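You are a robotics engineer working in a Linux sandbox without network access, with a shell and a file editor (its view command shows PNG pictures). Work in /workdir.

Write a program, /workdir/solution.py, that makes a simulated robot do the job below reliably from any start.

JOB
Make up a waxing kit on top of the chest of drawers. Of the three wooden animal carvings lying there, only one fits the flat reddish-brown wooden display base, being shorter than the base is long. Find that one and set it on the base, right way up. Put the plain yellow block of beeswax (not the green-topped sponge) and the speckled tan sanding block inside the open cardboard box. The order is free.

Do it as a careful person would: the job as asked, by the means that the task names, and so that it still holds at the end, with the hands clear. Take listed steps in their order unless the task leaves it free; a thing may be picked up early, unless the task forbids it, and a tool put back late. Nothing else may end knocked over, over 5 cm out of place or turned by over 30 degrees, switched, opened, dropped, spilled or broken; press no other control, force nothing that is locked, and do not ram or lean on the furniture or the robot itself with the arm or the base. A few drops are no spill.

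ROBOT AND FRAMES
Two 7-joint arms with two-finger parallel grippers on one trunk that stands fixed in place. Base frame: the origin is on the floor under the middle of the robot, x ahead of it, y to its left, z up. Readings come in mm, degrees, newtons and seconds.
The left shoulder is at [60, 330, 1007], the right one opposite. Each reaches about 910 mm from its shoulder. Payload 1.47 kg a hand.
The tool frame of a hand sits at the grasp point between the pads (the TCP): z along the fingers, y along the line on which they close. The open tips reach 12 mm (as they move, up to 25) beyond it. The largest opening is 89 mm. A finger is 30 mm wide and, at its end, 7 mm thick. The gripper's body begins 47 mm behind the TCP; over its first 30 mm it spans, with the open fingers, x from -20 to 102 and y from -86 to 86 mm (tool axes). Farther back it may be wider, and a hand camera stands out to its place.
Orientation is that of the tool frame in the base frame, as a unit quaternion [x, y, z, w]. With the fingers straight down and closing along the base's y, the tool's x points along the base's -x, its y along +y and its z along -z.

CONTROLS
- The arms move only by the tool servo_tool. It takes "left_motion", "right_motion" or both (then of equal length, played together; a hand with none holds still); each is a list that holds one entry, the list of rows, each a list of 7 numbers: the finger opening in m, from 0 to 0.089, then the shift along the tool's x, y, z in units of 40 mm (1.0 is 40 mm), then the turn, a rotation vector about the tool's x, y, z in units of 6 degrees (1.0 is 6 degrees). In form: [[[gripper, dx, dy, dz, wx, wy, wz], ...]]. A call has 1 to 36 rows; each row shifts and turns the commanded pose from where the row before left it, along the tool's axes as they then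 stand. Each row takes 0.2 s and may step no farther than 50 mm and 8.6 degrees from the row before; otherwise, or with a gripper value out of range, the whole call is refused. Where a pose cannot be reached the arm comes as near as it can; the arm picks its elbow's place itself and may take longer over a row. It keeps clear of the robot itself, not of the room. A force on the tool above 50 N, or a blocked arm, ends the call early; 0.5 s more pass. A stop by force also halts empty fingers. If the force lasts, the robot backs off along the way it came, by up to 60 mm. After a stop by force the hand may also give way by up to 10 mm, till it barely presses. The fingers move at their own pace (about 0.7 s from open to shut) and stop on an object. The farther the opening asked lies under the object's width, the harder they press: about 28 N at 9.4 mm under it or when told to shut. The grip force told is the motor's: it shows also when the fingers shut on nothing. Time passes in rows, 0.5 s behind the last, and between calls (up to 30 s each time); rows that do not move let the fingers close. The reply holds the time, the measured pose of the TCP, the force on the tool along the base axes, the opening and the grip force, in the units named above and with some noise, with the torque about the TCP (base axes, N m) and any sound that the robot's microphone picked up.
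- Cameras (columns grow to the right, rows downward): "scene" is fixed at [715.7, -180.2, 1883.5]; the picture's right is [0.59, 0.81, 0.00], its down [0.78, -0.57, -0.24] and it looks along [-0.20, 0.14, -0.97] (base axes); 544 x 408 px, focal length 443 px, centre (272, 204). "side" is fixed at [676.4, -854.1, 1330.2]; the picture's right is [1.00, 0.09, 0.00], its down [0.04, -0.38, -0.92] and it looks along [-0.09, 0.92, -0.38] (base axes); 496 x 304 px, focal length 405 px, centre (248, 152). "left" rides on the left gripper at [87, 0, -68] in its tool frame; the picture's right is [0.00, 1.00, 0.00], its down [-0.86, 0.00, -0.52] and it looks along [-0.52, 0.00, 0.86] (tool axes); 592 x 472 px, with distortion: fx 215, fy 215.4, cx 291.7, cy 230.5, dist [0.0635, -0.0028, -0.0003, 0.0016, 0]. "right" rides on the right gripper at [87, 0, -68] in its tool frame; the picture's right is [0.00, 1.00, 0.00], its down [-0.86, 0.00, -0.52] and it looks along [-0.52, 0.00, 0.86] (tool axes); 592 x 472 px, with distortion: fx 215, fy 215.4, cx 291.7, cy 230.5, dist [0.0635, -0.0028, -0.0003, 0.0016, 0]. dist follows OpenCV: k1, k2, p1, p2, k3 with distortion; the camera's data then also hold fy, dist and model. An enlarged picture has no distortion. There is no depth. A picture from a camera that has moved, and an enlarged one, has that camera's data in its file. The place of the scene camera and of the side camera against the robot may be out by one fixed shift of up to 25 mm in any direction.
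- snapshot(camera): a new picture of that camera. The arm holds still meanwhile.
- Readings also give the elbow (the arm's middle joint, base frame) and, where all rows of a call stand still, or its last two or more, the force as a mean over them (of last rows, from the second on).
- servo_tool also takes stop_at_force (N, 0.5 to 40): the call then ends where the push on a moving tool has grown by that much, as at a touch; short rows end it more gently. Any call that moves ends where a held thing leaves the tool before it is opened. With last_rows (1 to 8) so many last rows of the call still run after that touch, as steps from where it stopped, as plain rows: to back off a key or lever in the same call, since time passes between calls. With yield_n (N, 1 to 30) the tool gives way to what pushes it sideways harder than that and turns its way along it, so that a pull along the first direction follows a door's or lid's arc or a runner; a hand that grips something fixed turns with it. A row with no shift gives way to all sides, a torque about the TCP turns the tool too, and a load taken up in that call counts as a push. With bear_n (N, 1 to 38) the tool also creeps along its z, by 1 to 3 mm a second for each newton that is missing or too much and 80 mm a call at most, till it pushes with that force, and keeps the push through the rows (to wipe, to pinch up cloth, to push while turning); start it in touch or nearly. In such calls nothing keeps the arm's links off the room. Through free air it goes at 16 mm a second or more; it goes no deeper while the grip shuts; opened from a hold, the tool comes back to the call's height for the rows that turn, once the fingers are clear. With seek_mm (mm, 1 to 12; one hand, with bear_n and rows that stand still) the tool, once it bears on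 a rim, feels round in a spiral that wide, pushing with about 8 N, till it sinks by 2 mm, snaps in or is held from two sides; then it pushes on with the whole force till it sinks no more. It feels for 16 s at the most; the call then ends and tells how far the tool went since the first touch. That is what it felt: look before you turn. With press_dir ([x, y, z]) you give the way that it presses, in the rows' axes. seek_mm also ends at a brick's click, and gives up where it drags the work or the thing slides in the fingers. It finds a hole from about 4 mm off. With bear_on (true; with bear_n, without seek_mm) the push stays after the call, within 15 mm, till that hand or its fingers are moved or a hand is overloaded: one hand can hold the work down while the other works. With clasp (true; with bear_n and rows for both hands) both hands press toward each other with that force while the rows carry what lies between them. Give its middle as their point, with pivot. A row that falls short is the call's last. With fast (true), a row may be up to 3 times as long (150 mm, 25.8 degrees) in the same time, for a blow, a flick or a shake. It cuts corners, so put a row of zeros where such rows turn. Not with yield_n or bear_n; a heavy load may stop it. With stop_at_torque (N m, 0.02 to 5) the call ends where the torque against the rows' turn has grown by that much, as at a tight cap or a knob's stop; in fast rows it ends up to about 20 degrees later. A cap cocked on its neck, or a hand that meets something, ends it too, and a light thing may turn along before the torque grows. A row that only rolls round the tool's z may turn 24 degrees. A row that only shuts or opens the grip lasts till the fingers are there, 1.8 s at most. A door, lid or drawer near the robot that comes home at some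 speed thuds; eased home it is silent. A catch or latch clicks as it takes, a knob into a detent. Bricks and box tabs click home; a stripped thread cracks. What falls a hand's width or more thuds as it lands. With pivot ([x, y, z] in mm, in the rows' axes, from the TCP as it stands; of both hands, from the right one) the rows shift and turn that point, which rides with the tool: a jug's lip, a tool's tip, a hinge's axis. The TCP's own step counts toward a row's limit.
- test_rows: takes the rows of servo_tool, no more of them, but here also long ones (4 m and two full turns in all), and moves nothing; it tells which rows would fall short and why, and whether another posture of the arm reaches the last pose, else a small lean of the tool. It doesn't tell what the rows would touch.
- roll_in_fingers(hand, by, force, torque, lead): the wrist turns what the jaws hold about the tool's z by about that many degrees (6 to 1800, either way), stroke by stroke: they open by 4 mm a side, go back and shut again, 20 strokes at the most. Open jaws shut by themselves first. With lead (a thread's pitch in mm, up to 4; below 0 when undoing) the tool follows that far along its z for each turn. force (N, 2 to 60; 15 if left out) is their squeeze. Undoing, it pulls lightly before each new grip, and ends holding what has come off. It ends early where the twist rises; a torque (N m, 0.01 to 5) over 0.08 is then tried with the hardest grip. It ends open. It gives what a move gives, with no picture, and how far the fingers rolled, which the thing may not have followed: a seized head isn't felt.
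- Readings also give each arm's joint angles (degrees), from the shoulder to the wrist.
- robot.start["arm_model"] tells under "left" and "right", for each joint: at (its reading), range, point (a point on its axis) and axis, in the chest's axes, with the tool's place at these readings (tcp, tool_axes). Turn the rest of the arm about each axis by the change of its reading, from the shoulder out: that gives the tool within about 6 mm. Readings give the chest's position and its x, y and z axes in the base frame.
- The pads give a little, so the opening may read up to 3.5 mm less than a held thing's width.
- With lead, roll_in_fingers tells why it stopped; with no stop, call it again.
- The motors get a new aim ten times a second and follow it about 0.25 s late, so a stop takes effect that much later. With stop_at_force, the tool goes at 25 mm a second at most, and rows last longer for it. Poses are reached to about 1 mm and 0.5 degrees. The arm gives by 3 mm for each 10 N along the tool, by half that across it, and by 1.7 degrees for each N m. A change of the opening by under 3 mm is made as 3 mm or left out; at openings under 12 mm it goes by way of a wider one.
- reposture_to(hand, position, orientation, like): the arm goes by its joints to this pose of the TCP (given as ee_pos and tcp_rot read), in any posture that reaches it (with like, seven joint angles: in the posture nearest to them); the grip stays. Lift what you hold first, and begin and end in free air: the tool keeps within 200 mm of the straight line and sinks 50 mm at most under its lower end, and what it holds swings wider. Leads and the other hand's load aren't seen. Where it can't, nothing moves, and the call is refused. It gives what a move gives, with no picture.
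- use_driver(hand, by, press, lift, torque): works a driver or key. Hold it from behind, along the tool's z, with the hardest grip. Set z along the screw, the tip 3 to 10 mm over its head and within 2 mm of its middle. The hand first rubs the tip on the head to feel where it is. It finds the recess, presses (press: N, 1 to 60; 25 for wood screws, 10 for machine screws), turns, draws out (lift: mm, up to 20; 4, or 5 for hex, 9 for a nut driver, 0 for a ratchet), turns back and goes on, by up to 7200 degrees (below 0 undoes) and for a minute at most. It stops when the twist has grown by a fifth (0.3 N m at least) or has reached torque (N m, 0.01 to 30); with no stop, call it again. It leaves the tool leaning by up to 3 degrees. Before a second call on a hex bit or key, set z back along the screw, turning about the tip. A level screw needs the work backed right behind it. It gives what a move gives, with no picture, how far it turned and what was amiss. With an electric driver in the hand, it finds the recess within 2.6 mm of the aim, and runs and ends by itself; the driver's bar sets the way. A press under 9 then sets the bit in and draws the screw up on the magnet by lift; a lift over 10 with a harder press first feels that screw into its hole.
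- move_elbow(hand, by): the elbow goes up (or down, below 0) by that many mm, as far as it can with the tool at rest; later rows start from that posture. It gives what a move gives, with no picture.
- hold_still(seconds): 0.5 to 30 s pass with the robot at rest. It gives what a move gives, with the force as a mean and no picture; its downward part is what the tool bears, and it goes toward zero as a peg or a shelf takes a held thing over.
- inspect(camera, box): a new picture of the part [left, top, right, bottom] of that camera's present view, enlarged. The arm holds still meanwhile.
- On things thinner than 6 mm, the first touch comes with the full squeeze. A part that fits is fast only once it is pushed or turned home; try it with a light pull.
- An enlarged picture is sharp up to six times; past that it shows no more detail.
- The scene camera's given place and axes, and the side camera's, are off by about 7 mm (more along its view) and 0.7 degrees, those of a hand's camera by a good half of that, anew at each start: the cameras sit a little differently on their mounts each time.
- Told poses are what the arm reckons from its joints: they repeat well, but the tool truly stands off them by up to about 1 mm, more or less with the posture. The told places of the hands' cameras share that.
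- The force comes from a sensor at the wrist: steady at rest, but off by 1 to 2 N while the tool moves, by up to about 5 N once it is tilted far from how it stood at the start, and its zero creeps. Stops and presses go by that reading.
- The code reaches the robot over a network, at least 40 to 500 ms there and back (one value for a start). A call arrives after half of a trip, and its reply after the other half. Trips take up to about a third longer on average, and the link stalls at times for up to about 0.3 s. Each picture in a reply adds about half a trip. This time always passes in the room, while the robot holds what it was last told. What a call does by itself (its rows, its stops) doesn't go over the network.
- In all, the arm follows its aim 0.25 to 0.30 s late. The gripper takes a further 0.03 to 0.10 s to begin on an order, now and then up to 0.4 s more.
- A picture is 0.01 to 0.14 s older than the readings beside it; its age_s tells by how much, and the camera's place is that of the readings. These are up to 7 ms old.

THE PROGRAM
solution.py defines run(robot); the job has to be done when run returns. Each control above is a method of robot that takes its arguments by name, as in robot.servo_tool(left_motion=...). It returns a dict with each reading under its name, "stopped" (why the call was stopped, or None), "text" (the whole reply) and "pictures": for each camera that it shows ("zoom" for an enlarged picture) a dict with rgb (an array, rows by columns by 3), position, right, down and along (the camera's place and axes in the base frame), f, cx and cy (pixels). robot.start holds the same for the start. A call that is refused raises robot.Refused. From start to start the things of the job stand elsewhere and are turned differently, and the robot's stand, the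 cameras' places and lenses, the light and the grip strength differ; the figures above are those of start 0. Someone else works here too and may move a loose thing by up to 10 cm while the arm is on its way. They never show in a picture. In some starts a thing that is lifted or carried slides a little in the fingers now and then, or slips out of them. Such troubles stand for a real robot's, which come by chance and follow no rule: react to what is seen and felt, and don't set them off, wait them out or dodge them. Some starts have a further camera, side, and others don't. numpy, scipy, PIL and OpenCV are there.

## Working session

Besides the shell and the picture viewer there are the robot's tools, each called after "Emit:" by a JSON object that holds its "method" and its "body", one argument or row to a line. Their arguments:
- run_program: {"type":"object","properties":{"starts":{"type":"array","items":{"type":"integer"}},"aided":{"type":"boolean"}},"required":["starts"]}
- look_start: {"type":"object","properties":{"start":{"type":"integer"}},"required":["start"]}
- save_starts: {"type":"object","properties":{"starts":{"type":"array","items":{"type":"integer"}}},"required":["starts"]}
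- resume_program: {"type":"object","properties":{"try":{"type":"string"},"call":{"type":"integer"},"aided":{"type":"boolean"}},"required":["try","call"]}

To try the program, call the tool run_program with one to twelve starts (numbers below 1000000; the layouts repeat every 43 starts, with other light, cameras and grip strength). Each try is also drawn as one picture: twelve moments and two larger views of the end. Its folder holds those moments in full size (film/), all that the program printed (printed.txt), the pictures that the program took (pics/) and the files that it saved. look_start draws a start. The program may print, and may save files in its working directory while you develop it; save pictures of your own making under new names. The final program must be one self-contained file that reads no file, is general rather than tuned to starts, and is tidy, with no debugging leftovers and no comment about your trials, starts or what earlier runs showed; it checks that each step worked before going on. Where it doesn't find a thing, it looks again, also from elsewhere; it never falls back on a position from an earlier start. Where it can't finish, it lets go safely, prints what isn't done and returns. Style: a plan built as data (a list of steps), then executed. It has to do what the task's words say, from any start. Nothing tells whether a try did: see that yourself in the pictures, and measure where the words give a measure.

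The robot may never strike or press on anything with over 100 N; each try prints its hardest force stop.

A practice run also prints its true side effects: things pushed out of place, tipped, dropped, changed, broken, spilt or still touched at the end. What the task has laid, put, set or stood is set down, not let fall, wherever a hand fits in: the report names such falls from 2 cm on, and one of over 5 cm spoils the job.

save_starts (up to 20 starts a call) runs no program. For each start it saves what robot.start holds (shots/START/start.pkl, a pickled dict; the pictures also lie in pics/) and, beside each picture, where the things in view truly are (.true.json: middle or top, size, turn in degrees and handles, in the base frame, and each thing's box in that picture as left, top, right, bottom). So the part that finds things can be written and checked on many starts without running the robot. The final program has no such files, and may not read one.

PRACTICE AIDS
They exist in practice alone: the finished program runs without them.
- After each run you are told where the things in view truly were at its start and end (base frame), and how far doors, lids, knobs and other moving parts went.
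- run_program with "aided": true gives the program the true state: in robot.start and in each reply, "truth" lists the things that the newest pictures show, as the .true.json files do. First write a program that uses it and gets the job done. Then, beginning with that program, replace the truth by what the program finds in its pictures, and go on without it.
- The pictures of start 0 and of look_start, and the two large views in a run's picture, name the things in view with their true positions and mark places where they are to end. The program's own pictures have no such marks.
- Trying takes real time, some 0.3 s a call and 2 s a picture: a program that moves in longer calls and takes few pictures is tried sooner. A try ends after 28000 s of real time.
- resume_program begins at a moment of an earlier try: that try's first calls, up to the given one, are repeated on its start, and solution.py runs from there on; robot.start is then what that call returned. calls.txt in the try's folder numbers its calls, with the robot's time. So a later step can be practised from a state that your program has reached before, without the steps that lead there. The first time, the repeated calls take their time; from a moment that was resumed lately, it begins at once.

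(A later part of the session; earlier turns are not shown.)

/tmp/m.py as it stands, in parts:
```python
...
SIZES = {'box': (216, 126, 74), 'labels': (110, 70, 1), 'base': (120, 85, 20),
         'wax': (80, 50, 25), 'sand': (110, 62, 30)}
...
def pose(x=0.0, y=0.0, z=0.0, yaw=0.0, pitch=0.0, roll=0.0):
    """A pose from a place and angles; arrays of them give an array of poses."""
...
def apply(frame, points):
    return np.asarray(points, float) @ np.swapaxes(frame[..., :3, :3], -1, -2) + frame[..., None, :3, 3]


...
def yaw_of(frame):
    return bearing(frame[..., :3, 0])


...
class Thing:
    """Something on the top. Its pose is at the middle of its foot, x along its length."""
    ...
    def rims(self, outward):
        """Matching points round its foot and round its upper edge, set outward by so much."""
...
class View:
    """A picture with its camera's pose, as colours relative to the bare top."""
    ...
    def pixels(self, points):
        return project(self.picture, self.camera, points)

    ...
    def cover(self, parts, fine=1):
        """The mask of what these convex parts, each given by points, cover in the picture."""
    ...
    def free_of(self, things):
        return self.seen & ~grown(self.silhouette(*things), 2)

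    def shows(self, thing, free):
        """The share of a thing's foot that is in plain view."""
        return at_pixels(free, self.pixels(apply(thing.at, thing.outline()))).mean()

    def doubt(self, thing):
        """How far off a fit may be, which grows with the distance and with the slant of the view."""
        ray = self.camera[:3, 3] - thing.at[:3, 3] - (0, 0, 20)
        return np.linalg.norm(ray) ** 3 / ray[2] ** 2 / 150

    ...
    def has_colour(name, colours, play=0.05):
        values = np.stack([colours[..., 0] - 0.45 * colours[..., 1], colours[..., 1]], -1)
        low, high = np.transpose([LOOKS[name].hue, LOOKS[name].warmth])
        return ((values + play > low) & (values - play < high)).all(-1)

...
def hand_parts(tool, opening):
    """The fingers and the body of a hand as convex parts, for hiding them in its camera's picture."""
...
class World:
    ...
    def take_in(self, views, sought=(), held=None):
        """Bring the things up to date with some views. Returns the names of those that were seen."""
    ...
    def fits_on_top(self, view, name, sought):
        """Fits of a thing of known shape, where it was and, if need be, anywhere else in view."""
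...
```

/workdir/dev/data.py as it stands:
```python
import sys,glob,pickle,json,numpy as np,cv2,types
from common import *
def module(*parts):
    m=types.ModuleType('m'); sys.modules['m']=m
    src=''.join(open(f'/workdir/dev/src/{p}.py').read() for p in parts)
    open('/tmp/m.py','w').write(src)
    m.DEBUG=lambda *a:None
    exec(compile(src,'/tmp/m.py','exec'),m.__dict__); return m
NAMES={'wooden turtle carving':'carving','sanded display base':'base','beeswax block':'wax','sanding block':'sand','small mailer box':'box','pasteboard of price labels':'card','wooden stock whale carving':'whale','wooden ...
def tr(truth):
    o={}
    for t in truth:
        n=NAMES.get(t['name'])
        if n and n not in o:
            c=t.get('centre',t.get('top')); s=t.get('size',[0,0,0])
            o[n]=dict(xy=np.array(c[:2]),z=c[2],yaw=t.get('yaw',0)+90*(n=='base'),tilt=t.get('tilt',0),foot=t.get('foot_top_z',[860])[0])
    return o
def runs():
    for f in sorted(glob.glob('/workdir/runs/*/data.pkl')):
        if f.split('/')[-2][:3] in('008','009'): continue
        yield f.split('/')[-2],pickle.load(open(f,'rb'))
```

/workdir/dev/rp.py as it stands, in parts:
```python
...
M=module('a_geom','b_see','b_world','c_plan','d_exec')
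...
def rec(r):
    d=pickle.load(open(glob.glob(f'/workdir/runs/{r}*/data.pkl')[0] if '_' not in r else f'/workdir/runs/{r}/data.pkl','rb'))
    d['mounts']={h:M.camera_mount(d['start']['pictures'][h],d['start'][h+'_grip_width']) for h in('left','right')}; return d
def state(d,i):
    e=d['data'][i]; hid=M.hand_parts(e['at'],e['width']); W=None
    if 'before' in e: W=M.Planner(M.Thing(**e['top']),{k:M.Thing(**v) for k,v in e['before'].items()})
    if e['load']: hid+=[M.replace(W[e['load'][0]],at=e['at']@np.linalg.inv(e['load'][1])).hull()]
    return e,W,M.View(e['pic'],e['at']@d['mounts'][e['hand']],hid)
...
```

```bash
cd /workdir/dev; cat src/d_exec.py
```

```text
# ---------------------------------------------------------------- moving an arm

@dataclass
class Load:
    """What a hand holds, how, and the pose of the hand at which it was taken."""
    name: str
    grasp: Grasp
    taken_at: np.ndarray
    lost: bool = False


class Arm:
    """One arm with its gripper and camera."""

    def __init__(self, robot, hand):
        self.robot, self.hand = robot, hand
        self.order = OPEN                      # the opening asked of the fingers
        self.load = None
        self.parked = False
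        self.note(robot.start)
        self.mount = camera_mount(robot.start['pictures'][hand], self.width)

    def note(self, reply):
        """Keep the readings of a reply. Returns why its call was stopped, if it was."""
        self.at = np.eye(4)
        self.at[:3, :3] = Rotation.from_quat(reply[f'{self.hand}_tcp_rot']).as_matrix()
        self.at[:3, 3] = reply[f'{self.hand}_ee_pos']
        self.width = reply[f'{self.hand}_grip_width']
        return reply['stopped']

    def play(self, rows, **options):
        motion = [[[self.order / 1000, *map(float, row)] for row in rows]]
        try:
            return self.note(self.robot.servo_tool(**{f'{self.hand}_motion': motion}, **options))
        except self.robot.Refused as refusal:
            raise Trouble(f'a move was refused: {refusal}') from refusal

    def check_load(self, stopped=None):
        if self.load and (self.width < self.load.grasp.width / 2 or 'left the tool' in (stopped or '')):
            self.load.lost = True
            raise Slip(f'the {WORDS[self.load.name]} slipped out of the fingers')

    def move(self, tools, step=30.0, turn=6.0, touch=None, within=8.0):
        """Go through the poses. With touch (N), stop where something is met and return True."""
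        if slack(self.hand, np.array(tools)).min() < -8:
            raise Trouble(f'a pose is out of reach for the {self.hand} arm')
        self.parked = False
        path = [self.at]
        for tool in tools:
            path += list(between(path[-1], tool, step, turn))
        steps = np.linalg.inv(path[:-1]) @ path[1:]
        rows = np.c_[steps[:, :3, 3] / 40, Rotation.from_matrix(steps[:, :3, :3]).as_rotvec(degrees=True) / 6]
        for first in range(0, len(rows), 36):
            stopped = self.play(rows[first:first + 36], **({'stop_at_force': touch} if touch else {}))
            DEBUG('move', self.hand, np.round(self.at[:3, 3]), np.round(apart(self.at, path[min(first + 36, len(rows))]), 1), round(self.width, 1), stopped)
            self.check_load(stopped)
            if stopped and touch:
                return True
            if stopped:
                raise Trouble(f'the {self.hand} arm was stopped: {stopped}')
        distance, angle = apart(self.at, path[-1])
        if distance > within or angle > 5:
            raise Trouble(f'the {self.hand} arm fell short by {distance:.0f} mm and {angle:.0f} degrees')
        return False

    def grip(self, opening):
        self.order = float(min(opening, OPEN))
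        self.play(np.zeros((1, 6)))
        DEBUG('grip', opening, self.width)
        return self.width

    def swing_to(self, tool):
        """Go by the joints to a pose in free air, ending with the fingers open and the elbow up."""
        if self.load:
            raise Trouble(f'the {self.hand} hand still holds the {WORDS[self.load.name]}')
        if self.at[2, 3] < FREE_HEIGHT - 10:
            self.move([within_reach(self.hand, pose(z=FREE_HEIGHT - self.at[2, 3]) @ self.at)])
        if self.width < OPEN - 3:
            self.grip(OPEN)
        start = self.robot.start
        joints = posture(start['arm_model'][self.hand], np.array(start['chest position']), tool)
        self.parked = False
        try:
            stopped = self.note(self.robot.reposture_to(
                hand=self.hand, position=tool[:3, 3].tolist(), like=joints.tolist(),
                orientation=Rotation.from_matrix(tool[:3, :3]).as_quat().tolist()))
        except self.robot.Refused:
            DEBUG('refused')
            stopped = self.move([tool])
        DEBUG('swing', self.hand, np.round(self.at[:3, 3]), np.round(apart(self.at, tool), 1), stopped)
        if stopped:
            raise Trouble(f'the {self.hand} arm was stopped: {stopped}')

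    def back_off(self):
        self.move([within_reach(self.hand, backed_off(self.at), spare=0)], step=12, within=25)

    def park(self):
        if not self.parked:
            self.swing_to(hand_pose(330, 300 * np.sign(SHOULDERS[self.hand][1]), 1230, 0, 10))
            self.parked = True

    def view(self, load_parts=()):
        """A picture from the hand at rest, with the hand and its load masked out."""
        self.check_load(self.note(self.robot.hold_still(seconds=0.5)))
        picture = self.robot.snapshot(camera=self.hand)['pictures'][self.hand]
        return View(picture, self.at @ self.mount, [*hand_parts(self.at, self.width), *load_parts])


# ---------------------------------------------------------------- the job

class Job:
    """The steps of the job. Each can be begun again after a mishap."""

    def __init__(self, robot):
        self.robot = robot
        self.arms = {hand: Arm(robot, hand) for hand in SHOULDERS}
        self.world = Planner()
        self.mounting_tries = 0
        self.home = None                       # where the box stood before it was drawn near

    def use(self, hand):
        for other in self.arms.values():
            if other.hand != hand:
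                other.park()
        return self.arms[hand]

    # -- looking

    def hover(self, xy, heading=None, height=FREE_HEIGHT, tilt=31.0, hand=None):
        """Bring a hand's camera above a place."""
        arm = self.use(hand or nearer_hand(xy))
        heading = outward(arm.hand, xy) if heading is None else heading
        arm.swing_to(within_reach(arm.hand, pose(*xy, yaw=heading) @ hand_pose(-45, 0, height, 0, tilt)))
        return arm

    def observe(self, arm, *names):
        """Take a picture from where the hand is. Returns whether it shows the first thing named."""
        held = arm.load and replace(self.world[arm.load.name], at=arm.at @ np.linalg.inv(arm.load.grasp.tool))
        view = arm.view([held.hull()] if held else [])
        seen = self.world.take_in([view], names, held and held.name)
        DEBUG('observe', names, seen)
        return names[0] in seen

    def overlook(self, xy, heading):
        """A wide view from high above a place, which also tells more of the top's outline."""
        view = self.hover(xy, heading, TOP + 340, 28).view()
        self.world.extend_top(view)
        return view

    def survey(self):
        """Look over the whole top, from more and more places while anything is missing."""
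        world, views = self.world, []
        if world.top is None:
            rough = View(self.robot.snapshot(camera='scene')['pictures']['scene']).top_points()
            middle = rectangle('top', rough, 0).xy if len(rough) else STRAIGHT_AHEAD
            views.append(self.overlook(0.82 * middle, bearing(middle)))
        for places, depth in (((1, -1), -1), ((1.5, 0, -1.5), -0.4), ((1.7, 0.6, -0.6, -1.7), -1.4)):
            for along in places:
                views.append(self.overlook(*world.vantage(along, depth)))
            world.map_all(views)
            DEBUG('survey', len(views), world.missing())
            if 'box' in world.things and set(world.missing()) & set(BLOCKS):
                self.observe(self.hover(world['box'].xy), 'box', *world.missing())
            if not world.missing():
                return

    def find(self, name, *also, hand=None):
        """Look at a thing from straight above; if it is not there, from aside and then all over."""
        world = self.world
        for aside in (0, 0, 90, -90, 0, 0):
            if name not in world.things:
                self.survey()
            aim = 'box' if world.in_box(name) else name
            xy = world[aim].xy
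            arm = self.hover(xy + aside * pose(yaw=bearing(xy))[:2, 1], height=FREE_HEIGHT + abs(aside) / 2, hand=hand)
            if self.observe(arm, name, aim, *also):
                if np.linalg.norm(world['box' if world.in_box(name) else name].xy - xy) < 50:
                    return
            elif aside < 0:
                del world.things[name]
        raise Trouble(f'the {WORDS[name]} was not found')

    # -- handling

    def travel(self, arm, goal):
        points, world = hand_points(arm.order), self.world
        if arm.load:
            foot = apply(np.linalg.inv(arm.load.grasp.tool), world[arm.load.name].outline())
            points, world = np.r_[hand_points(arm.load.grasp.width), foot], world.without(arm.load.name)
        arm.move(world.route(arm.hand, arm.at, goal, points))

    def approach(self, arm, name, tool):
        """Bring the hand to a pose in a thing's frame, and make sure that nothing has been moved."""
        before = dict(self.world.things)
        self.travel(arm, within_reach(arm.hand, before[name].at @ tool))
        if not self.observe(arm, name):
            raise Trouble(f'the {WORDS[name]} is not to be seen where it was')
        for other in {name, *self.world.loose_blocks()} & set(before):
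            if moved(before[other], self.world[other]):
                raise Trouble(f'the {WORDS[other]} is not where it was')

    def take(self, name, grasp):
        arm = self.use(grasp.hand)
        if arm.parked:
            self.hover(self.world[name].xy, hand=arm.hand)
        arm.order = grasp.opening
        self.approach(arm, name, backed_off(grasp.tool))
        tool = self.world[name].at @ grasp.tool
        if arm.move([backed_off(tool), tool], step=5, touch=6) and apart(arm.at, tool)[0] > 3:
            raise Trouble(f'the fingers met something on the way to the {WORDS[name]}')
        width = arm.grip(0)
        if not grasp.width - min(8, grasp.width / 2) < width < grasp.width + 5:
            arm.grip(grasp.opening)
            raise Trouble(f'the fingers closed to {width:.0f} mm on the {WORDS[name]}')
        arm.load = Load(name, grasp, tool)
        return arm

    def lower(self, arm, tool):
        """Lower the load till it rests. Returns how far above the pose meant the hand has stopped."""
        way = tool[:3, 3] - arm.at[:3, 3]
        way /= np.linalg.norm(way)
        if not arm.move([pose(*(-10 * way)) @ tool], step=5, touch=6):
            arm.move([pose(*(3 * way)) @ tool], step=1.5, touch=5)
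        if arm.at[2, 3] - tool[2, 3] > 4:
            arm.move([pose(*(2 * way)) @ tool], step=1.5, touch=7)
        DEBUG('lowered', np.round(arm.at[:3, 3] - tool[:3, 3], 1))
        return arm.at[2, 3] - tool[2, 3]

    def let_go(self, arm, spare):
        """Open the fingers, and take the load to be under them."""
        load, arm.load = arm.load, None
        lies = arm.at @ np.linalg.inv(load.grasp.tool)
        self.world.note(replace(self.world[load.name], at=pose(*lies[:2, 3], TOP, yaw_of(lies)), doubt=np.inf))
        self.world.fallen = self.world.fallen | {load.name} if load.lost else self.world.fallen - {load.name}
        arm.grip(max(load.grasp.width, arm.width) + spare)

    def set_down(self, arm, tool, early=15.0):
        self.travel(arm, poised(tool))
        if self.lower(arm, tool) > early:
            raise Trouble(f'something is in the way under the {WORDS[arm.load.name]}')
        self.let_go(arm, 12)
        arm.back_off()

    def slide_box(self, way):
        """Slide the box along a way, as far as one pinch on a flap can take it."""
        pinch, way = self.world.pinch_for(way)
        arm = self.take('box', pinch)
        if self.home is None:
            self.home = self.world['box'].at
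        track = np.c_[way[:, :2, 3], np.unwrap(yaw_of(way), period=360)]
        track[1:-1] = (track[:-2] + track[1:-1] + track[2:]) / 3
        if arm.move(pose(track[1:, 0], track[1:, 1], TOP, track[1:, 2]) @ pinch.tool, step=6, turn=2.5, touch=14):
            raise Trouble('the box is held up on its way')
        self.let_go(arm, 24)
        arm.back_off()
        self.find('box', hand=arm.hand)

    def shift(self, name, grasp, level, spot):
        """Lay a block down elsewhere on the top."""
        arm = self.take(name, grasp)
        arm.back_off()
        arm.load = Load(name, level, spot @ level.tool)
        self.set_down(arm, spot @ level.tool)
        self.find(name, hand=arm.hand)

    def free_hand(self, arm, last_resort):
        """Put back what a hand holds, or let go of what is held up anyway, and draw the hand back."""
        if arm.load and (arm.load.lost or arm.load.name == 'box'):
            self.let_go(arm, 16)
        elif arm.load and last_resort:
            arm.move([pose(z=arm.load.taken_at[2, 3] - arm.at[2, 3]) @ arm.at], step=5, touch=6)
            self.let_go(arm, 12)
        if arm.at[2, 3] < FREE_HEIGHT - 40:
            arm.back_off()
        if arm.load:
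            self.set_down(arm, arm.load.taken_at, early=np.inf)

    def recover(self):
        for last_resort in (False, False, True):
            try:
                for arm in self.arms.values():
                    self.free_hand(arm, last_resort)
                return
            except Trouble as trouble:
                DEBUG('further', trouble)
                print(f'Trying to free the hands: {trouble}.')

    # -- steps

    def mount_carving(self):
        world = self.world
        self.find('base')
        self.find('carving')
        if world.mounted():
            return
        grasp, place = world.mounting(self.mounting_tries)
        self.mounting_tries += 1
        on_base = np.linalg.inv(world['base'].at) @ place @ grasp.tool
        arm = self.take('carving', grasp)
        arm.back_off()
        self.approach(arm, 'base', poised(on_base))
        self.set_down(arm, world['base'].at @ on_base)
        self.find('carving', 'base', hand=arm.hand)

    def make_ready(self, name):
        """Shift blocks and draw the box near, till a hand can put this block into it."""
        world = self.world
        for thing in ('box', *(block for block in world.loose_blocks() if block != name), name):
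            self.find(thing)
        for _ in range(8):
            if world.in_box(name) or world.packing(name):
                return
            loading = world.loading(world.loose_blocks()) or world.loading([name])
            if not loading:
                break
            way, shiftings = loading
            DEBUG('loading', np.round(way[-1][:2, 3]), round(yaw_of(way[-1])), len(way), [(s[0], np.round(s[3][:2, 3])) for s in shiftings])
            if shiftings:
                self.shift(*shiftings[0])
            else:
                self.slide_box(way)
        raise Trouble(f'no hand can take the {WORDS[name]} and reach into the box with it')

    def pack(self, name):
        world = self.world
        self.make_ready(name)
        if world.in_box(name):
            return
        grasp, way = world.packing(name)
        arm = self.take(name, grasp)
        arm.back_off()
        arm.load.grasp = packing_grasp(arm.hand, world[name])
        way = way @ arm.load.grasp.tool
        self.approach(arm, 'box', pose(z=70) @ way[0])
        above, entering, turned, down = world['box'].at @ way
        arm.move([within_reach(arm.hand, pose(z=45) @ above)], step=12, turn=4)
        try:
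            if arm.move([above, entering, turned], step=5, turn=3, touch=7) or self.lower(arm, down) > 32:
                raise Trouble(f'the {WORDS[name]} met something on its way into the box')
            self.let_go(arm, 7)
        except Slip:
            self.let_go(arm, 7)
            raise
        finally:
            way_out = [tool for tool in (turned, entering, above) if tool[2, 3] > arm.at[2, 3] - 2]
            arm.move(way_out or [arm.at], step=10, turn=4)
        self.find(name, hand=arm.hand)

    def return_box(self):
        self.find('box')
        if not self.box_is_home():
            self.slide_box(self.world.way_home(self.home))

    def box_is_home(self):
        if self.home is None:
            return True
        return self.world.sure_of('box') and np.less(apart(self.home, self.world['box'].at), (14, 7)).all()

    def review(self):
        """Look at the base and into the box once more."""
        self.find('base', *self.world.things.keys() & {'carving'})
        self.find('box', *BLOCKS)

    def withdraw(self):
        for arm in self.arms.values():
            arm.park()


# ---------------------------------------------------------------- the plan

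@dataclass
class Step:
    """One step of the plan. Where it has a check, it is done when, and only when, that holds."""
    words: str
    act: Callable
    check: Callable = None


def make_plan(job):
    world = job.world
    mount = Step('set the carving that fits on the display base', job.mount_carving, world.mounted)
    packs = [Step(f'put the {WORDS[name]} in the box', partial(job.pack, name), partial(world.packed, name))
             for name in BLOCKS]
    return [Step('look over the top', job.survey),
            mount,
            *packs,
            mount,                             # in case the box stood in the way at first
            Step('slide the box back to its place', job.return_box, job.box_is_home),
            Step('look the work over', job.review),
            Step('bring the hands clear', job.withdraw)]


def carry_out(job, step):
    """Try a step till it is done, recovering from each mishap."""
    for _ in range(TRIES):
        if step.check and step.check():
            return
        DEBUG('==', step.words)
        try:
            step.act()
            if not step.check:
                return
        except Trouble as trouble:
            DEBUG('trouble', trouble)
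            print(f'Trying to {step.words}: {trouble}.')
            job.recover()


def run(robot):
    job = Job(robot)
    plan = make_plan(job)
    for _ in range(ROUNDS):
        for step in plan:
            carry_out(job, step)
        undone = dict.fromkeys(step.words for step in plan if step.check and not step.check())
        if not undone:
            break
    for name in job.world.fallen:
        print(f'The {WORDS[name]} slipped from the hand and lies where it fell.')
    print('Not done: ' + '; '.join(undone) + '.' if undone else 'The waxing kit is made up.')
```

```bash
cd /workdir/dev; timeout 500 python t_conf.py | head -30
```

```text
747 views
sand 7
  0.47 1 023_start217 53 24 90 2.9
  0.46 2 019_start29 22 27 -1 2.2
  0.30 1 020_start36 32 51 86 2.7
  0.25 1 013_start7 3 42 71 4.7
  0.23 1 020_start36 35 46 -69 2.7
  0.23 2 023_start217 7 47 -1 3.2
  0.22 1 020_start36 31 40 -74 2.7
wax 73
  0.74 1 023_start217 53 9 -90 2.9
  0.72 2 018_start22 46 21 -89 2.9
  0.67 2 023_start217 53 23 -88 2.9
  0.60 2 020_start36 31 42 -6 2.7
  0.60 1 019_start27 19 27 -89 2.9
  0.59 2 020_start36 32 47 -8 2.7
  0.57 2 020_start36 7 46 -5 4.3
  0.57 0 020_start36 35 57 80 2.7
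  0.56 1 019_start27 14 27 90 2.9
  0.55 0 020_start36 31 44 77 2.7
  0.53 1 019_start27 25 28 89 2.9
  0.53 1 019_start27 20 27 90 2.9
  0.52 1 023_start217 42 23 -89 2.4
  0.52 1 020_start36 32 53 40 2.7
base 0
```

```bash
cd /workdir/dev; cat t_conf.py; cat t_all.py; timeout 550 python t_all.py 019 | tail -30
```

```text
from rp import *
import multiprocessing as mp, os
def one(r):
    d=rec(r); out=[]
    for i,e in enumerate(d['data']):
        if 'before' not in e or 'labels' not in e['before'] or e.get('load'): continue
        W=M.Planner(M.Thing(**e['top']),{k:M.Thing(**{a:b for a,b in v.items() if a in M.Thing.__dataclass_fields__}) for k,v in e['before'].items()})
        L=W['labels']
        if any(M.gap(L.at,L.size,t.at,t.size)<0 for t in W.present('sand','wax','carving')): continue
        v=M.View(e['pic'],e['at']@d['mounts'][e['hand']],M.hand_parts(e['at'],e['width']))
        free=v.free_of(W.present('box'))
        if v.doubt(L)>7 or v.shows(L,free)<0.5: continue
        pl=L.xy+np.transpose(M.grid(M.spaced(40,5),M.spaced(40,5)))
        for n in('sand','wax','base'):
            l,w,h=M.SIZES[n]
            for k,size in enumerate([(l,w,h),(l,h,w),(w,h,l)][:1 if n=='base' else 3]):
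                for g in v.search(M.Thing(n,M.pose(),size),pl,free):
                    f,s=v.refine(g,free)
                    if s>0: out.append((s,n,k,r,i,round(float(np.linalg.norm(f.xy-L.xy))),round(float(M.wrap(M.yaw_of(f.at)-M.yaw_of(L.at),180))),round(v.doubt(L),1)))
        out.append((0,'view',0,r,i))
    return out
rs=sorted(os.path.basename(os.path.dirname(p)) for p in glob.glob('/workdir/runs/0[12]*/data.pkl') if p.split('/')[3]>='013')
with mp.Pool(2) as p: A=[x for o in p.imap(one,rs) for x in o]
print(sum(a[1]=='view' for a in A),'views')
for n in('sand','wax','base'):
    B=sorted((a for a in A if a[1]==n),reverse=True); print(n,len(B))
    for b in B[:14]: print('  %.2f'%b[0],*b[2:])
from rp import *
import multiprocessing as mp, os
NAMES = {'wooden turtle carving': 'carving', 'sanded display base': 'base', 'beeswax block': 'wax', 'sanding block': 'sand', 'small mailer box': 'box'}
def one(r):
    d=rec(r); out=[]; n=0
    for i,e in enumerate(d['data']):
        if 'before' not in e or not e['sought']: continue
        e,W,v=state(d,i); vs=[v]
        if not e['before']: vs=[state(d,k)[2] for k in range(i+1)]
        seen=W.take_in(vs,e['sought'],e['load'] and e['load'][0]); n+=1
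        T={NAMES[t['name']]:t for t in e['truth'] or () if t['name'] in NAMES}
        for m in set(e['sought'])|(seen&set(T)):
            if m not in seen: out.append(f'{r}:{i} {m} unseen' + (' (moved %.0f)'%np.linalg.norm(W[m].xy-T[m].get('centre',T[m].get('top'))[:2]) if m in T and m in W.things else ' (no truth)'))
            elif m in T:
                dd=np.linalg.norm(W[m].xy-T[m].get('centre',T[m].get('top'))[:2]); a=M.wrap(M.yaw_of(W[m].at)-T[m]['yaw']-90*(m=='base'),180)
                if dd>9 or abs(a)>10 and len(vs)==1: out.append(f'{r}:{i} {m} off {dd:.0f} {a:.0f}')
    return n,out
rs=sorted(os.path.basename(os.path.dirname(p)) for p in glob.glob('/workdir/runs/0*/data.pkl') if p.split('/')[3]>=sys.argv[1])
N=0
with mp.Pool(2) as p:
    for n,o in p.imap(one,rs):
        N+=n
        for l in o: print(l,flush=True)
print(N,'views')
019_start29:2 sand unseen (no truth)
019_start29:3 sand unseen (no truth)
019_start29:7 sand unseen (no truth)
020_start30:2 wax off 649 89
020_start34:7 carving off 6 18
020_start36:5 carving unseen (moved 70)
021_start42:2 wax off 778 79
021_start42:2 sand unseen (no truth)
021_start42:3 wax unseen (no truth)
021_start42:3 sand unseen (no truth)
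021_start42:6 wax unseen (no truth)
021_start42:6 sand unseen (no truth)
021_start42:7 wax unseen (no truth)
021_start42:7 sand unseen (no truth)
023_start1187:46 carving off 9 54
023_start217:51 sand unseen (moved 1)
770 views
```

```bash
cd /workdir/dev; cat rp.py; cat > t_false.py <<'EOF'
from rp import *
for r in ('020_start30','021_start42'):
    d=rec(r)
    e,W,v=state(d,2); vs=[state(d,k)[2] for k in range(3)]
    print(r,[ (t['name'],np.round(t.get('centre',t.get('top')))) for t in e['truth'] or ()])
    print('top',np.round(W.top.xy),np.round(W.top.size),round(M.yaw_of(W.top.at)))
    W.take_in(vs,e['sought'])
    for n,t in W.things.items(): print(n,np.round(t.xy),t.size,round(t.doubt,1))
    for k,v in enumerate(vs):
        for f,s in W.fits_on_top(v,'wax',True): print(' view',k,np.round(f.xy),f.size,round(s,2),round(v.doubt(f),1), np.round(v.pixels(f.at[:3,3])))
EOF
python t_false.py; grep -n "survey\|trouble" ../runs/020_start30/debug.txt ../runs/021_start42/debug.txt | head -20
```

```text
from data import *
import functools
M=module('a_geom','b_see','b_world','c_plan','d_exec')
@functools.lru_cache(4)
def rec(r):
    d=pickle.load(open(glob.glob(f'/workdir/runs/{r}*/data.pkl')[0] if '_' not in r else f'/workdir/runs/{r}/data.pkl','rb'))
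    d['mounts']={h:M.camera_mount(d['start']['pictures'][h],d['start'][h+'_grip_width']) for h in('left','right')}; return d
def state(d,i):
    e=d['data'][i]; hid=M.hand_parts(e['at'],e['width']); W=None
    if 'before' in e: W=M.Planner(M.Thing(**e['top']),{k:M.Thing(**v) for k,v in e['before'].items()})
    if e['load']: hid+=[M.replace(W[e['load'][0]],at=e['at']@np.linalg.inv(e['load'][1])).hull()]
    return e,W,M.View(e['pic'],e['at']@d['mounts'][e['hand']],hid)
def pic(e,v,W,txt=''):
    im=M.undistorted(e['pic'])[0].astype(np.uint8); im[~v.seen]=im[~v.seen]//2+np.uint8([0,0,60])
    for t in (W.others() if W else ()):
        P=M.apply(t.at,t.shape) if t.name=='carving' else t.edge_points()[0]
        for u in v.pixels(P[(P-v.camera[:3,3])@v.camera[:3,2]>5]): cv2.circle(im,(int(u[0]+.5),int(u[1]+.5)),0,(0,255,0),-1)
    return label(im,txt)
if __name__=='__main__':
    ims=[]
    for a in sys.argv[1:]:
        r,i=a.split(':'); e,W,v=state(rec(r),int(i))
        for n in e.get('sought',()):
            if n in M.LOOKS and n in W.things:
                free=v.free_of([] if n=='box' else W.present('box')); f,s=v.refine(W[n],free)
                face=v.smooth[v.cover([M.apply(f.at,f.rims(-4)[1])])&free]
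                print(a,n,'shows %.2f score %.2f colour %.1f'%(v.shows(W[n],free),s,v.colour_fits(f,free)),np.median(face,0).round(2),M.apart(f.at,W[n].at))
        if W: print(a,e['sought'],W.take_in([v],e['sought'],e['load'] and e['load'][0]))
        ims.append(pic(e,v,W,a))
    save('g.png',tile(ims,min(3,len(ims))))
020_start30 [('wooden turtle carving', array([625.,  80., 872.])), ('sanded display base', array([758., 112., 870.])), ('beeswax block', array([ 653., -252.,  872.])), ('small mailer box', array([ 849., -139.,  863.])), ('sanding block', array([ 641., -366.,  875.])), ('small mailer box second short flap', array([ 734., -122.,  968.])), ('dolphin price label', array([ 572., -148.,  861.])), ('shark price label', array([ 604., -148.,  861.])), ('pasteboard of price labels', array([ 588., -123.,  861.])), ('turtle price label', array([572., -98., 861.])), ('whale price label', array([604., -98., 861.])), ('small mailer box back long flap', array([ 839., -209.,  973.])), ('small mailer box front long flap', array([859., -67., 973.])), ('small mailer box', array([ 849., -139.,  897.]))]
top [748.  82.] [1009.  503.    0.] 90
box [ 853. -140.] (216, 126, 74) 4.2
wax [747. 390.] (80, 50, 25) 3.3
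labels [ 587. -123.] (110, 70, 1) 3.4
base [757. 113.] (120, 85, 20) 3.5
sand [ 641. -368.] (110, 62, 30) 3.9
carving [623.  78.] (np.float64(78.61127147817952), np.float64(75.37085584090505), 24.0) 2.8
 view 0 [745. 391.] (80, 50, 25) 0.62 7.0 [113. 143.]
 view 0 [ 650. -253.] (80, 50, 25) 0.79 5.0 [432. 206.]
 view 0 [ 650. -253.] (80, 50, 25) 0.95 5.0 [432. 206.]
 view 1 [747. 389.] (80, 50, 25) 1.0 3.3 [255. 154.]
 view 1 [747. 390.] (80, 50, 25) 1.0 3.3 [254. 154.]
 view 2 [ 655. -254.] (80, 50, 25) 0.98 3.1 [334. 202.]
021_start42 [('wooden turtle carving', array([588., 173., 872.])), ('sanded display base', array([765., 186., 870.])), ('beeswax block', array([ 556., -267.,  872.])), ('small mailer box', array([792., -42., 863.])), ('sanding block', array([ 756., -302.,  875.])), ('small mailer box first short flap', array([686., -85., 969.])), ('small mailer box back long flap', array([765.,  23., 973.])), ('turtle price label', array([572.,   0., 861.])), ('whale price label', array([604.,   0., 861.])), ('pasteboard of price labels', array([588., -25., 861.])), ('dolphin price label', array([572., -50., 861.])), ('shark price label', array([604., -50., 861.])), ('small mailer box front long flap', array([ 819., -109.,  973.])), ('small mailer box', array([792., -42., 897.])), ('small mailer box second short flap', array([900.,   2., 968.]))]
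top [748. 182.] [724. 500.   0.] 90
box [793. -40.] (216, 126, 74) 3.9
labels [589. -24.] (110, 70, 1) 2.9
wax [748. 487.] (80, 50, 25) 3.5
base [766. 187.] (120, 85, 20) 4.2
carving [590. 175.] (np.float64(79.8037185988166), np.float64(73.99796389517292), 24.0) 3.4
 view 1 [749. 486.] (80, 50, 25) 1.0 3.5 [249. 147.]
 view 1 [748. 487.] (80, 50, 25) 1.0 3.5 [249. 147.]
../runs/020_start30/debug.txt:8:   20 survey 3 []
../runs/020_start30/debug.txt:83:  153 trouble the sanding block is not where it was
../runs/020_start30/debug.txt:132:  232 trouble the beeswax slipped out of the fingers
../runs/020_start30/debug.txt:150:  258 trouble the beeswax slipped out of the fingers
../runs/021_start42/debug.txt:7:   17 survey 3 ['wax', 'sand']
../runs/021_start42/debug.txt:18:   45 survey 6 ['wax', 'sand']
../runs/021_start42/debug.txt:29:   70 survey 10 []
../runs/021_start42/debug.txt:44:   95 trouble the fingers closed to 0 mm on the short carving
```

```bash
cd /workdir/dev; python rp.py 020_start30:1 021_start42:1; cat t_col2.py; diff src_v1/b_see.py src/b_see.py
```

```text
from rp import *
import multiprocessing as mp, os
NAMES = {'sanded display base': 'base', 'beeswax block': 'wax', 'sanding block': 'sand'}
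def one(r):
    d=rec(r); out=[]
    for i,e in enumerate(d['data']):
        if not e.get('truth') or e.get('load'): continue
        v=M.View(e['pic'],e['at']@d['mounts'][e['hand']],M.hand_parts(e['at'],e['width']))
        B=[M.Thing(**{a:b for a,b in e['before']['box'].items() if a in M.Thing.__dataclass_fields__})] if 'box' in e.get('before',()) else None
        if not B: continue
        free=v.free_of(B)
        for t in e['truth']:
            n=NAMES.get(t['name'])
            if not n or abs(t['centre'][2]-860-M.SIZES[n][2]/2)>2.5: continue
            T=M.Thing(n,M.pose(*t['centre'][:2],860,t['yaw']+90*(n=='base')),M.SIZES[n])
            if v.doubt(T)>4.5 or v.shows(T,free)<.8: continue
            if n=='base' and any('turtle carving' in u['name'] and u['centre'][2]>885 for u in e['truth']): n='base+'
            f=v.smooth[v.cover([M.apply(T.at,T.rims(-4)[1])])&free]
            out.append((n,np.median(f[:,0]-.45*f[:,1]),np.median(f[:,1]),np.percentile(f[:,1],10),np.median(f[:,2]),v.has_colour(T.name,f).mean(),r,i))
    return out
rs=sorted(os.path.basename(os.path.dirname(p)) for p in glob.glob('/workdir/runs/0*/data.pkl') if p.split('/')[3]>='012')
with mp.Pool(2) as p: A=[x for o in p.imap(one,rs) for x in o]
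for n in('wax','sand','base','base+'):
    B=np.array([a[1:6] for a in A if a[0]==n]); print(n,len(B),'hue warmth w10 bright share',M.LOOKS[n.strip('+')]); print(np.percentile(B,(0,1,5,50,95,99,100),axis=0).round(2))
90c90
<     hue: tuple                                 # the bounds of the first less 0.45 of the second, which shade hardly changes
---
>     hue: tuple                                 # the bounds of the first less 0.45 of the second: steady in shade
91a92
>     palest: float = -np.inf                    # the least warmth of its palest tenth: white labels have less
97,98c98,99
<          'wax': Look((0, 1, 0), (-0.9, -0.2), (0.32, 2)),
<          'sand': Look((0, 1, 0.1), (-0.26, -0.025), (0.1, 0.42))}
---
>          'wax': Look((0, 1, 0), (-0.9, -0.2), (0.2, 2), palest=0.1),
>          'sand': Look((0, 1, 0.1), (-0.31, -0.025), (0.1, 0.42), palest=0.05)}
158c159
<         """The outline of the largest patch that has the top's colour, in the base frame."""
---
>         """The outlines of the large patches that have the top's colour, in the base frame."""
162,164c163,165
<         if not outlines:
<             return np.zeros((0, 2))
<         return self.on_level(max(outlines, key=cv2.contourArea)[:, 0].astype(float), TOP)
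---
>         areas = [cv2.contourArea(outline) for outline in outlines]
>         large = [outline[:, 0] for outline, area in zip(outlines, areas) if area >= 0.12 * max(areas)]
>         return self.on_level(np.concatenate([np.zeros((0, 2)), *large]), TOP)
182a184
>         feet = np.c_[places, np.full(len(places), TOP)][:, None, None, None]
184c186
<             points = (rims @ pose(yaw=turn)[:3, :3].T + (0, 0, TOP)) + np.c_[places, 0 * places[:, 0]][:, None, None, None]
---
>             points = feet + rims @ pose(yaw=turn)[:3, :3].T
224c226,227
<         if len(face) < 20 or self.has_colour(thing.name, face).mean() < 0.5:
---
>         if (len(face) < 20 or self.has_colour(thing.name, face).mean() < 0.5
>                 or np.percentile(face[:, 1], 10) < LOOKS[thing.name].palest):
250c253,255
<         mask = area & ((warm - np.minimum(local, 0) > 0.15) & (self.colour[..., 0] > -0.08) | (self.colour[..., 0] < -0.4))
---
>         wooden = (warm - np.minimum(local, 0) > 0.15) & (self.colour[..., 0] > -0.08)
>         green = self.colour[..., 0] < -0.4
>         mask = area & (wooden | green)
273c278,279
<         plan = cv2.fillPoly(np.zeros((2 * middle + 1,) * 2, np.uint8), [np.round(outline - centre + middle).astype(np.int32)], 1)
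---
>         plan = np.zeros((2 * middle + 1,) * 2, np.uint8)
>         cv2.fillPoly(plan, [np.round(outline - centre + middle).astype(np.int32)], 1)
281c287,289
<             turned = cv2.warpAffine(plan, cv2.getRotationMatrix2D(tuple(core), turn, 1) + np.c_[np.zeros((2, 2)), middle - core], plan.shape)
---
>             warp = cv2.getRotationMatrix2D(tuple(core), turn, 1)
>             warp[:, 2] += middle - core
>             turned = cv2.warpAffine(plan, warp, plan.shape)
304c312,313
<     knuckle = [(x, y, z) for x in (-13, 13) for y, z in ((pad + 3, tip - 40), (pad + 20, tip - 30), (pad + 50, tip - 70), (5, -70))]
---
>     knuckle = [(x, y, z) for x in (-13, 13)
>                for y, z in ((pad + 3, tip - 40), (pad + 20, tip - 30), (pad + 50, tip - 70), (5, -70))]
306c315,316
<     return [apply(tool, np.multiply(part, (1, side, 1))) for part in (finger, knuckle) for side in (1, -1)] + [apply(tool, body)]
---
>     pairs = [np.multiply(part, (1, side, 1)) for part in (finger, knuckle) for side in (1, -1)]
>     return [apply(tool, part) for part in (*pairs, body)]
```

View /workdir/view/g.png

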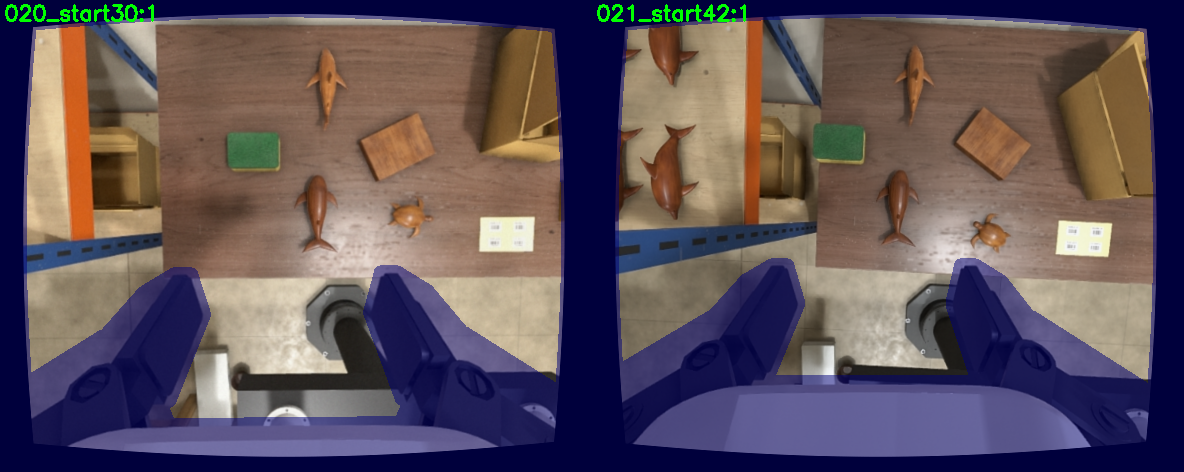

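```bash
cd /workdir/dev; cat > t_col3.py <<'EOF'
from rp import *
import multiprocessing as mp, os
def one(r):
    d=rec(r); out=[]
    for i,e in enumerate(d['data']):
        if not e.get('truth') or e.get('load'): continue
        v=M.View(e['pic'],e['at']@d['mounts'][e['hand']],M.hand_parts(e['at'],e['width']))
        B=[M.Thing(**{a:b for a,b in e['before']['box'].items() if a in M.Thing.__dataclass_fields__})] if 'box' in e.get('before',()) else []
        free=v.free_of(B)
        for t in e['truth']:
            n='wax' if t['name']=='beeswax block' else 'sponge' if 'sponge' in t['name'] else None
            if not n or 'centre' not in t or t['centre'][2]>880: continue
            T=M.Thing('wax',M.pose(*t['centre'][:2],860,t['yaw']),M.SIZES['wax'])
            if not B and n=='wax': continue
            if v.doubt(T)>7 or v.shows(T,free)<.8: continue
            f=v.smooth[v.cover([M.apply(T.at,T.rims(-6)[1])])&free]
            if len(f)<20: continue
            out.append((n,np.median(f[:,0]),np.median(f[:,0]-.45*f[:,1]),np.median(f[:,1]),np.median(f[:,2]),v.has_colour('wax',f).mean(),r,i,t['name'],t['size']))
    return out
rs=sorted(os.path.basename(os.path.dirname(p)) for p in glob.glob('/workdir/runs/0*/data.pkl') if p.split('/')[3]>='008')
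with mp.Pool(2) as p: A=[x for o in p.imap(one,rs) for x in o]
pickle.dump(A,open('/tmp/col3.pkl','wb'))
print({(a[8],tuple(a[9])) for a in A})
for n in('wax','sponge'):
    B=np.array([a[1:6] for a in A if a[0]==n]); print(n,len(B),'RG hue warmth bright share'); print(np.percentile(B,(0,1,5,50,95,99,100),axis=0).round(2))
EOF
timeout 570 python t_col3.py
```

```text
multiprocessing.pool.RemoteTraceback: 
"""
Traceback (most recent call last):
  File "/workdir/dev/t_col3.py", line 7, in one
    v=M.View(e['pic'],e['at']@d['mounts'][e['hand']],M.hand_parts(e['at'],e['width']))
                      ~^^^^^^
KeyError: 'at'
"""

The above exception was the direct cause of the following exception:

Traceback (most recent call last):
  File "/workdir/dev/t_col3.py", line 21, in <module>
    with mp.Pool(2) as p: A=[x for o in p.imap(one,rs) for x in o]
                                        ~~~~~~^^^^^^^^
KeyError: 'at'
```

```bash
cd /workdir/dev; sed -i "s/>='008'/>='012'/" t_col3.py; timeout 570 python t_col3.py
```

```text
multiprocessing.pool.RemoteTraceback: 
"""
Traceback (most recent call last):
  File "/workdir/dev/t_col3.py", line 13, in one
    T=M.Thing('wax',M.pose(*t['centre'][:2],860,t['yaw']),M.SIZES['wax'])
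                                                ~^^^^^^^
KeyError: 'yaw'
"""

The above exception was the direct cause of the following exception:

Traceback (most recent call last):
  File "/workdir/dev/t_col3.py", line 21, in <module>
    with mp.Pool(2) as p: A=[x for o in p.imap(one,rs) for x in o]
                                        ~~~~~~^^^^^^^^
KeyError: 'yaw'
```

```bash
cd /workdir/dev; sed -i "s/'centre' not in t or/'centre' not in t or 'yaw' not in t or/" t_col3.py; timeout 570 python t_col3.py
```

```text
{('beeswax block', (80.0, 50.0, 25.0))}
wax 479 RG hue warmth bright share
[[-0.31 -0.56  0.2   0.06  0.99]
 [-0.29 -0.48  0.25  0.17  1.  ]
 [-0.22 -0.43  0.37  0.27  1.  ]
 [-0.02 -0.34  0.65  0.66  1.  ]
 [ 0.06 -0.28  0.92  0.83  1.  ]
 [ 0.08 -0.25  0.95  0.88  1.  ]
 [ 0.09 -0.19  0.97  0.91  1.  ]]
sponge 0 RG hue warmth bright shareTraceback (most recent call last):
  File "/workdir/dev/t_col3.py", line 25, in <module>
    B=np.array([a[1:6] for a in A if a[0]==n]); print(n,len(B),'RG hue warmth bright share'); print(np.percentile(B,(0,1,5,50,95,99,100),axis=0).round(2))
                                                                                                    ~~~~~~~~~~~~~^^^^^^^^^^^^^^^^^^^^^^^^^^^^^^^
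    return _quantile_unchecked(
        a, q, axis, out, overwrite_input, method, keepdims, weights)
    return _ureduce(a,
                    func=_quantile_ureduce_func,
    ...<5 lines>...
                    overwrite_input=overwrite_input,
                    method=method)
    r = func(a, **kwargs)
    result = _quantile(arr,
                       quantiles=q,
    ...<2 lines>...
                       out=out,
                       weights=wgt)
    slices_having_nans = np.isnan(arr[-1, ...])
                                  ~~~^^^^^^^^^
IndexError: index -1 is out of bounds for axis 0 with size 0
```

```bash
cd /workdir/dev; python - <<'EOF'
from rp import *
d=rec('020_start30')
for t in d['data'][1]['truth']: print(t)
EOF
```

```text
{'name': 'wooden turtle carving', 'centre': [625.0, 80.0, 872.0], 'size': [86.0, 89.0, 24.0], 'yaw': -97.0, 'tilt': 1, 'foot_top_z': [860.0, 884.0]}
{'name': 'sanded display base', 'centre': [758.0, 112.0, 870.0], 'size': [85.0, 120.0, 20.0], 'yaw': -154.0, 'tilt': 0, 'foot_top_z': [860.0, 880.0]}
{'name': 'beeswax block', 'centre': [653.0, -252.0, 872.0], 'size': [80.0, 50.0, 25.0], 'yaw': 1.0, 'tilt': 0, 'foot_top_z': [860.0, 885.0]}
{'name': 'small mailer box', 'top': [849.0, -139.0, 863.0], 'size': [210.0, 120.0], 'yaw': 172.0}
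{'name': 'sanding block', 'centre': [641.0, -366.0, 875.0], 'size': [110.0, 62.0, 30.0], 'yaw': -31.0, 'tilt': 0, 'foot_top_z': [860.0, 890.0]}
{'name': 'wooden stock whale carving', 'centre': [630.0, 267.0, 879.0], 'size': [150.0, 90.0, 37.0], 'yaw': 0.0, 'tilt': 0, 'foot_top_z': [860.0, 898.0]}
{'name': 'dish sponge', 'centre': [748.0, 387.0, 876.0], 'corners': [[778.0, 432.0, 889.0], [718.0, 432.0, 863.0], [718.0, 342.0, 863.0], [778.0, 342.0, 863.0]], 'top_z': 892.0}
```

```bash
cd /workdir/dev; sed -i "s/ or 'yaw' not in t or/ or/; s/860,t\['yaw'\])/860,t.get('yaw',90))/; s/t\['size'\]))/t.get('size',())))/" t_col3.py; timeout 570 python t_col3.py
```

```text
{('beeswax block', (80.0, 50.0, 25.0)), ('dish sponge', ())}
wax 479 RG hue warmth bright share
[[-0.31 -0.56  0.2   0.06  0.99]
 [-0.29 -0.48  0.25  0.17  1.  ]
 [-0.22 -0.43  0.37  0.27  1.  ]
 [-0.02 -0.34  0.65  0.66  1.  ]
 [ 0.06 -0.28  0.92  0.83  1.  ]
 [ 0.08 -0.25  0.95  0.88  1.  ]
 [ 0.09 -0.19  0.97  0.91  1.  ]]
sponge 274 RG hue warmth bright share
[[-0.79 -0.9   0.15 -0.15  0.38]
 [-0.78 -0.9   0.15 -0.13  0.51]
 [-0.78 -0.89  0.16  0.    0.78]
 [-0.69 -0.77  0.19  0.13  1.  ]
 [-0.65 -0.72  0.26  0.24  1.  ]
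 [-0.64 -0.71  0.26  0.28  1.  ]
 [-0.63 -0.7   0.27  0.29  1.  ]]
```

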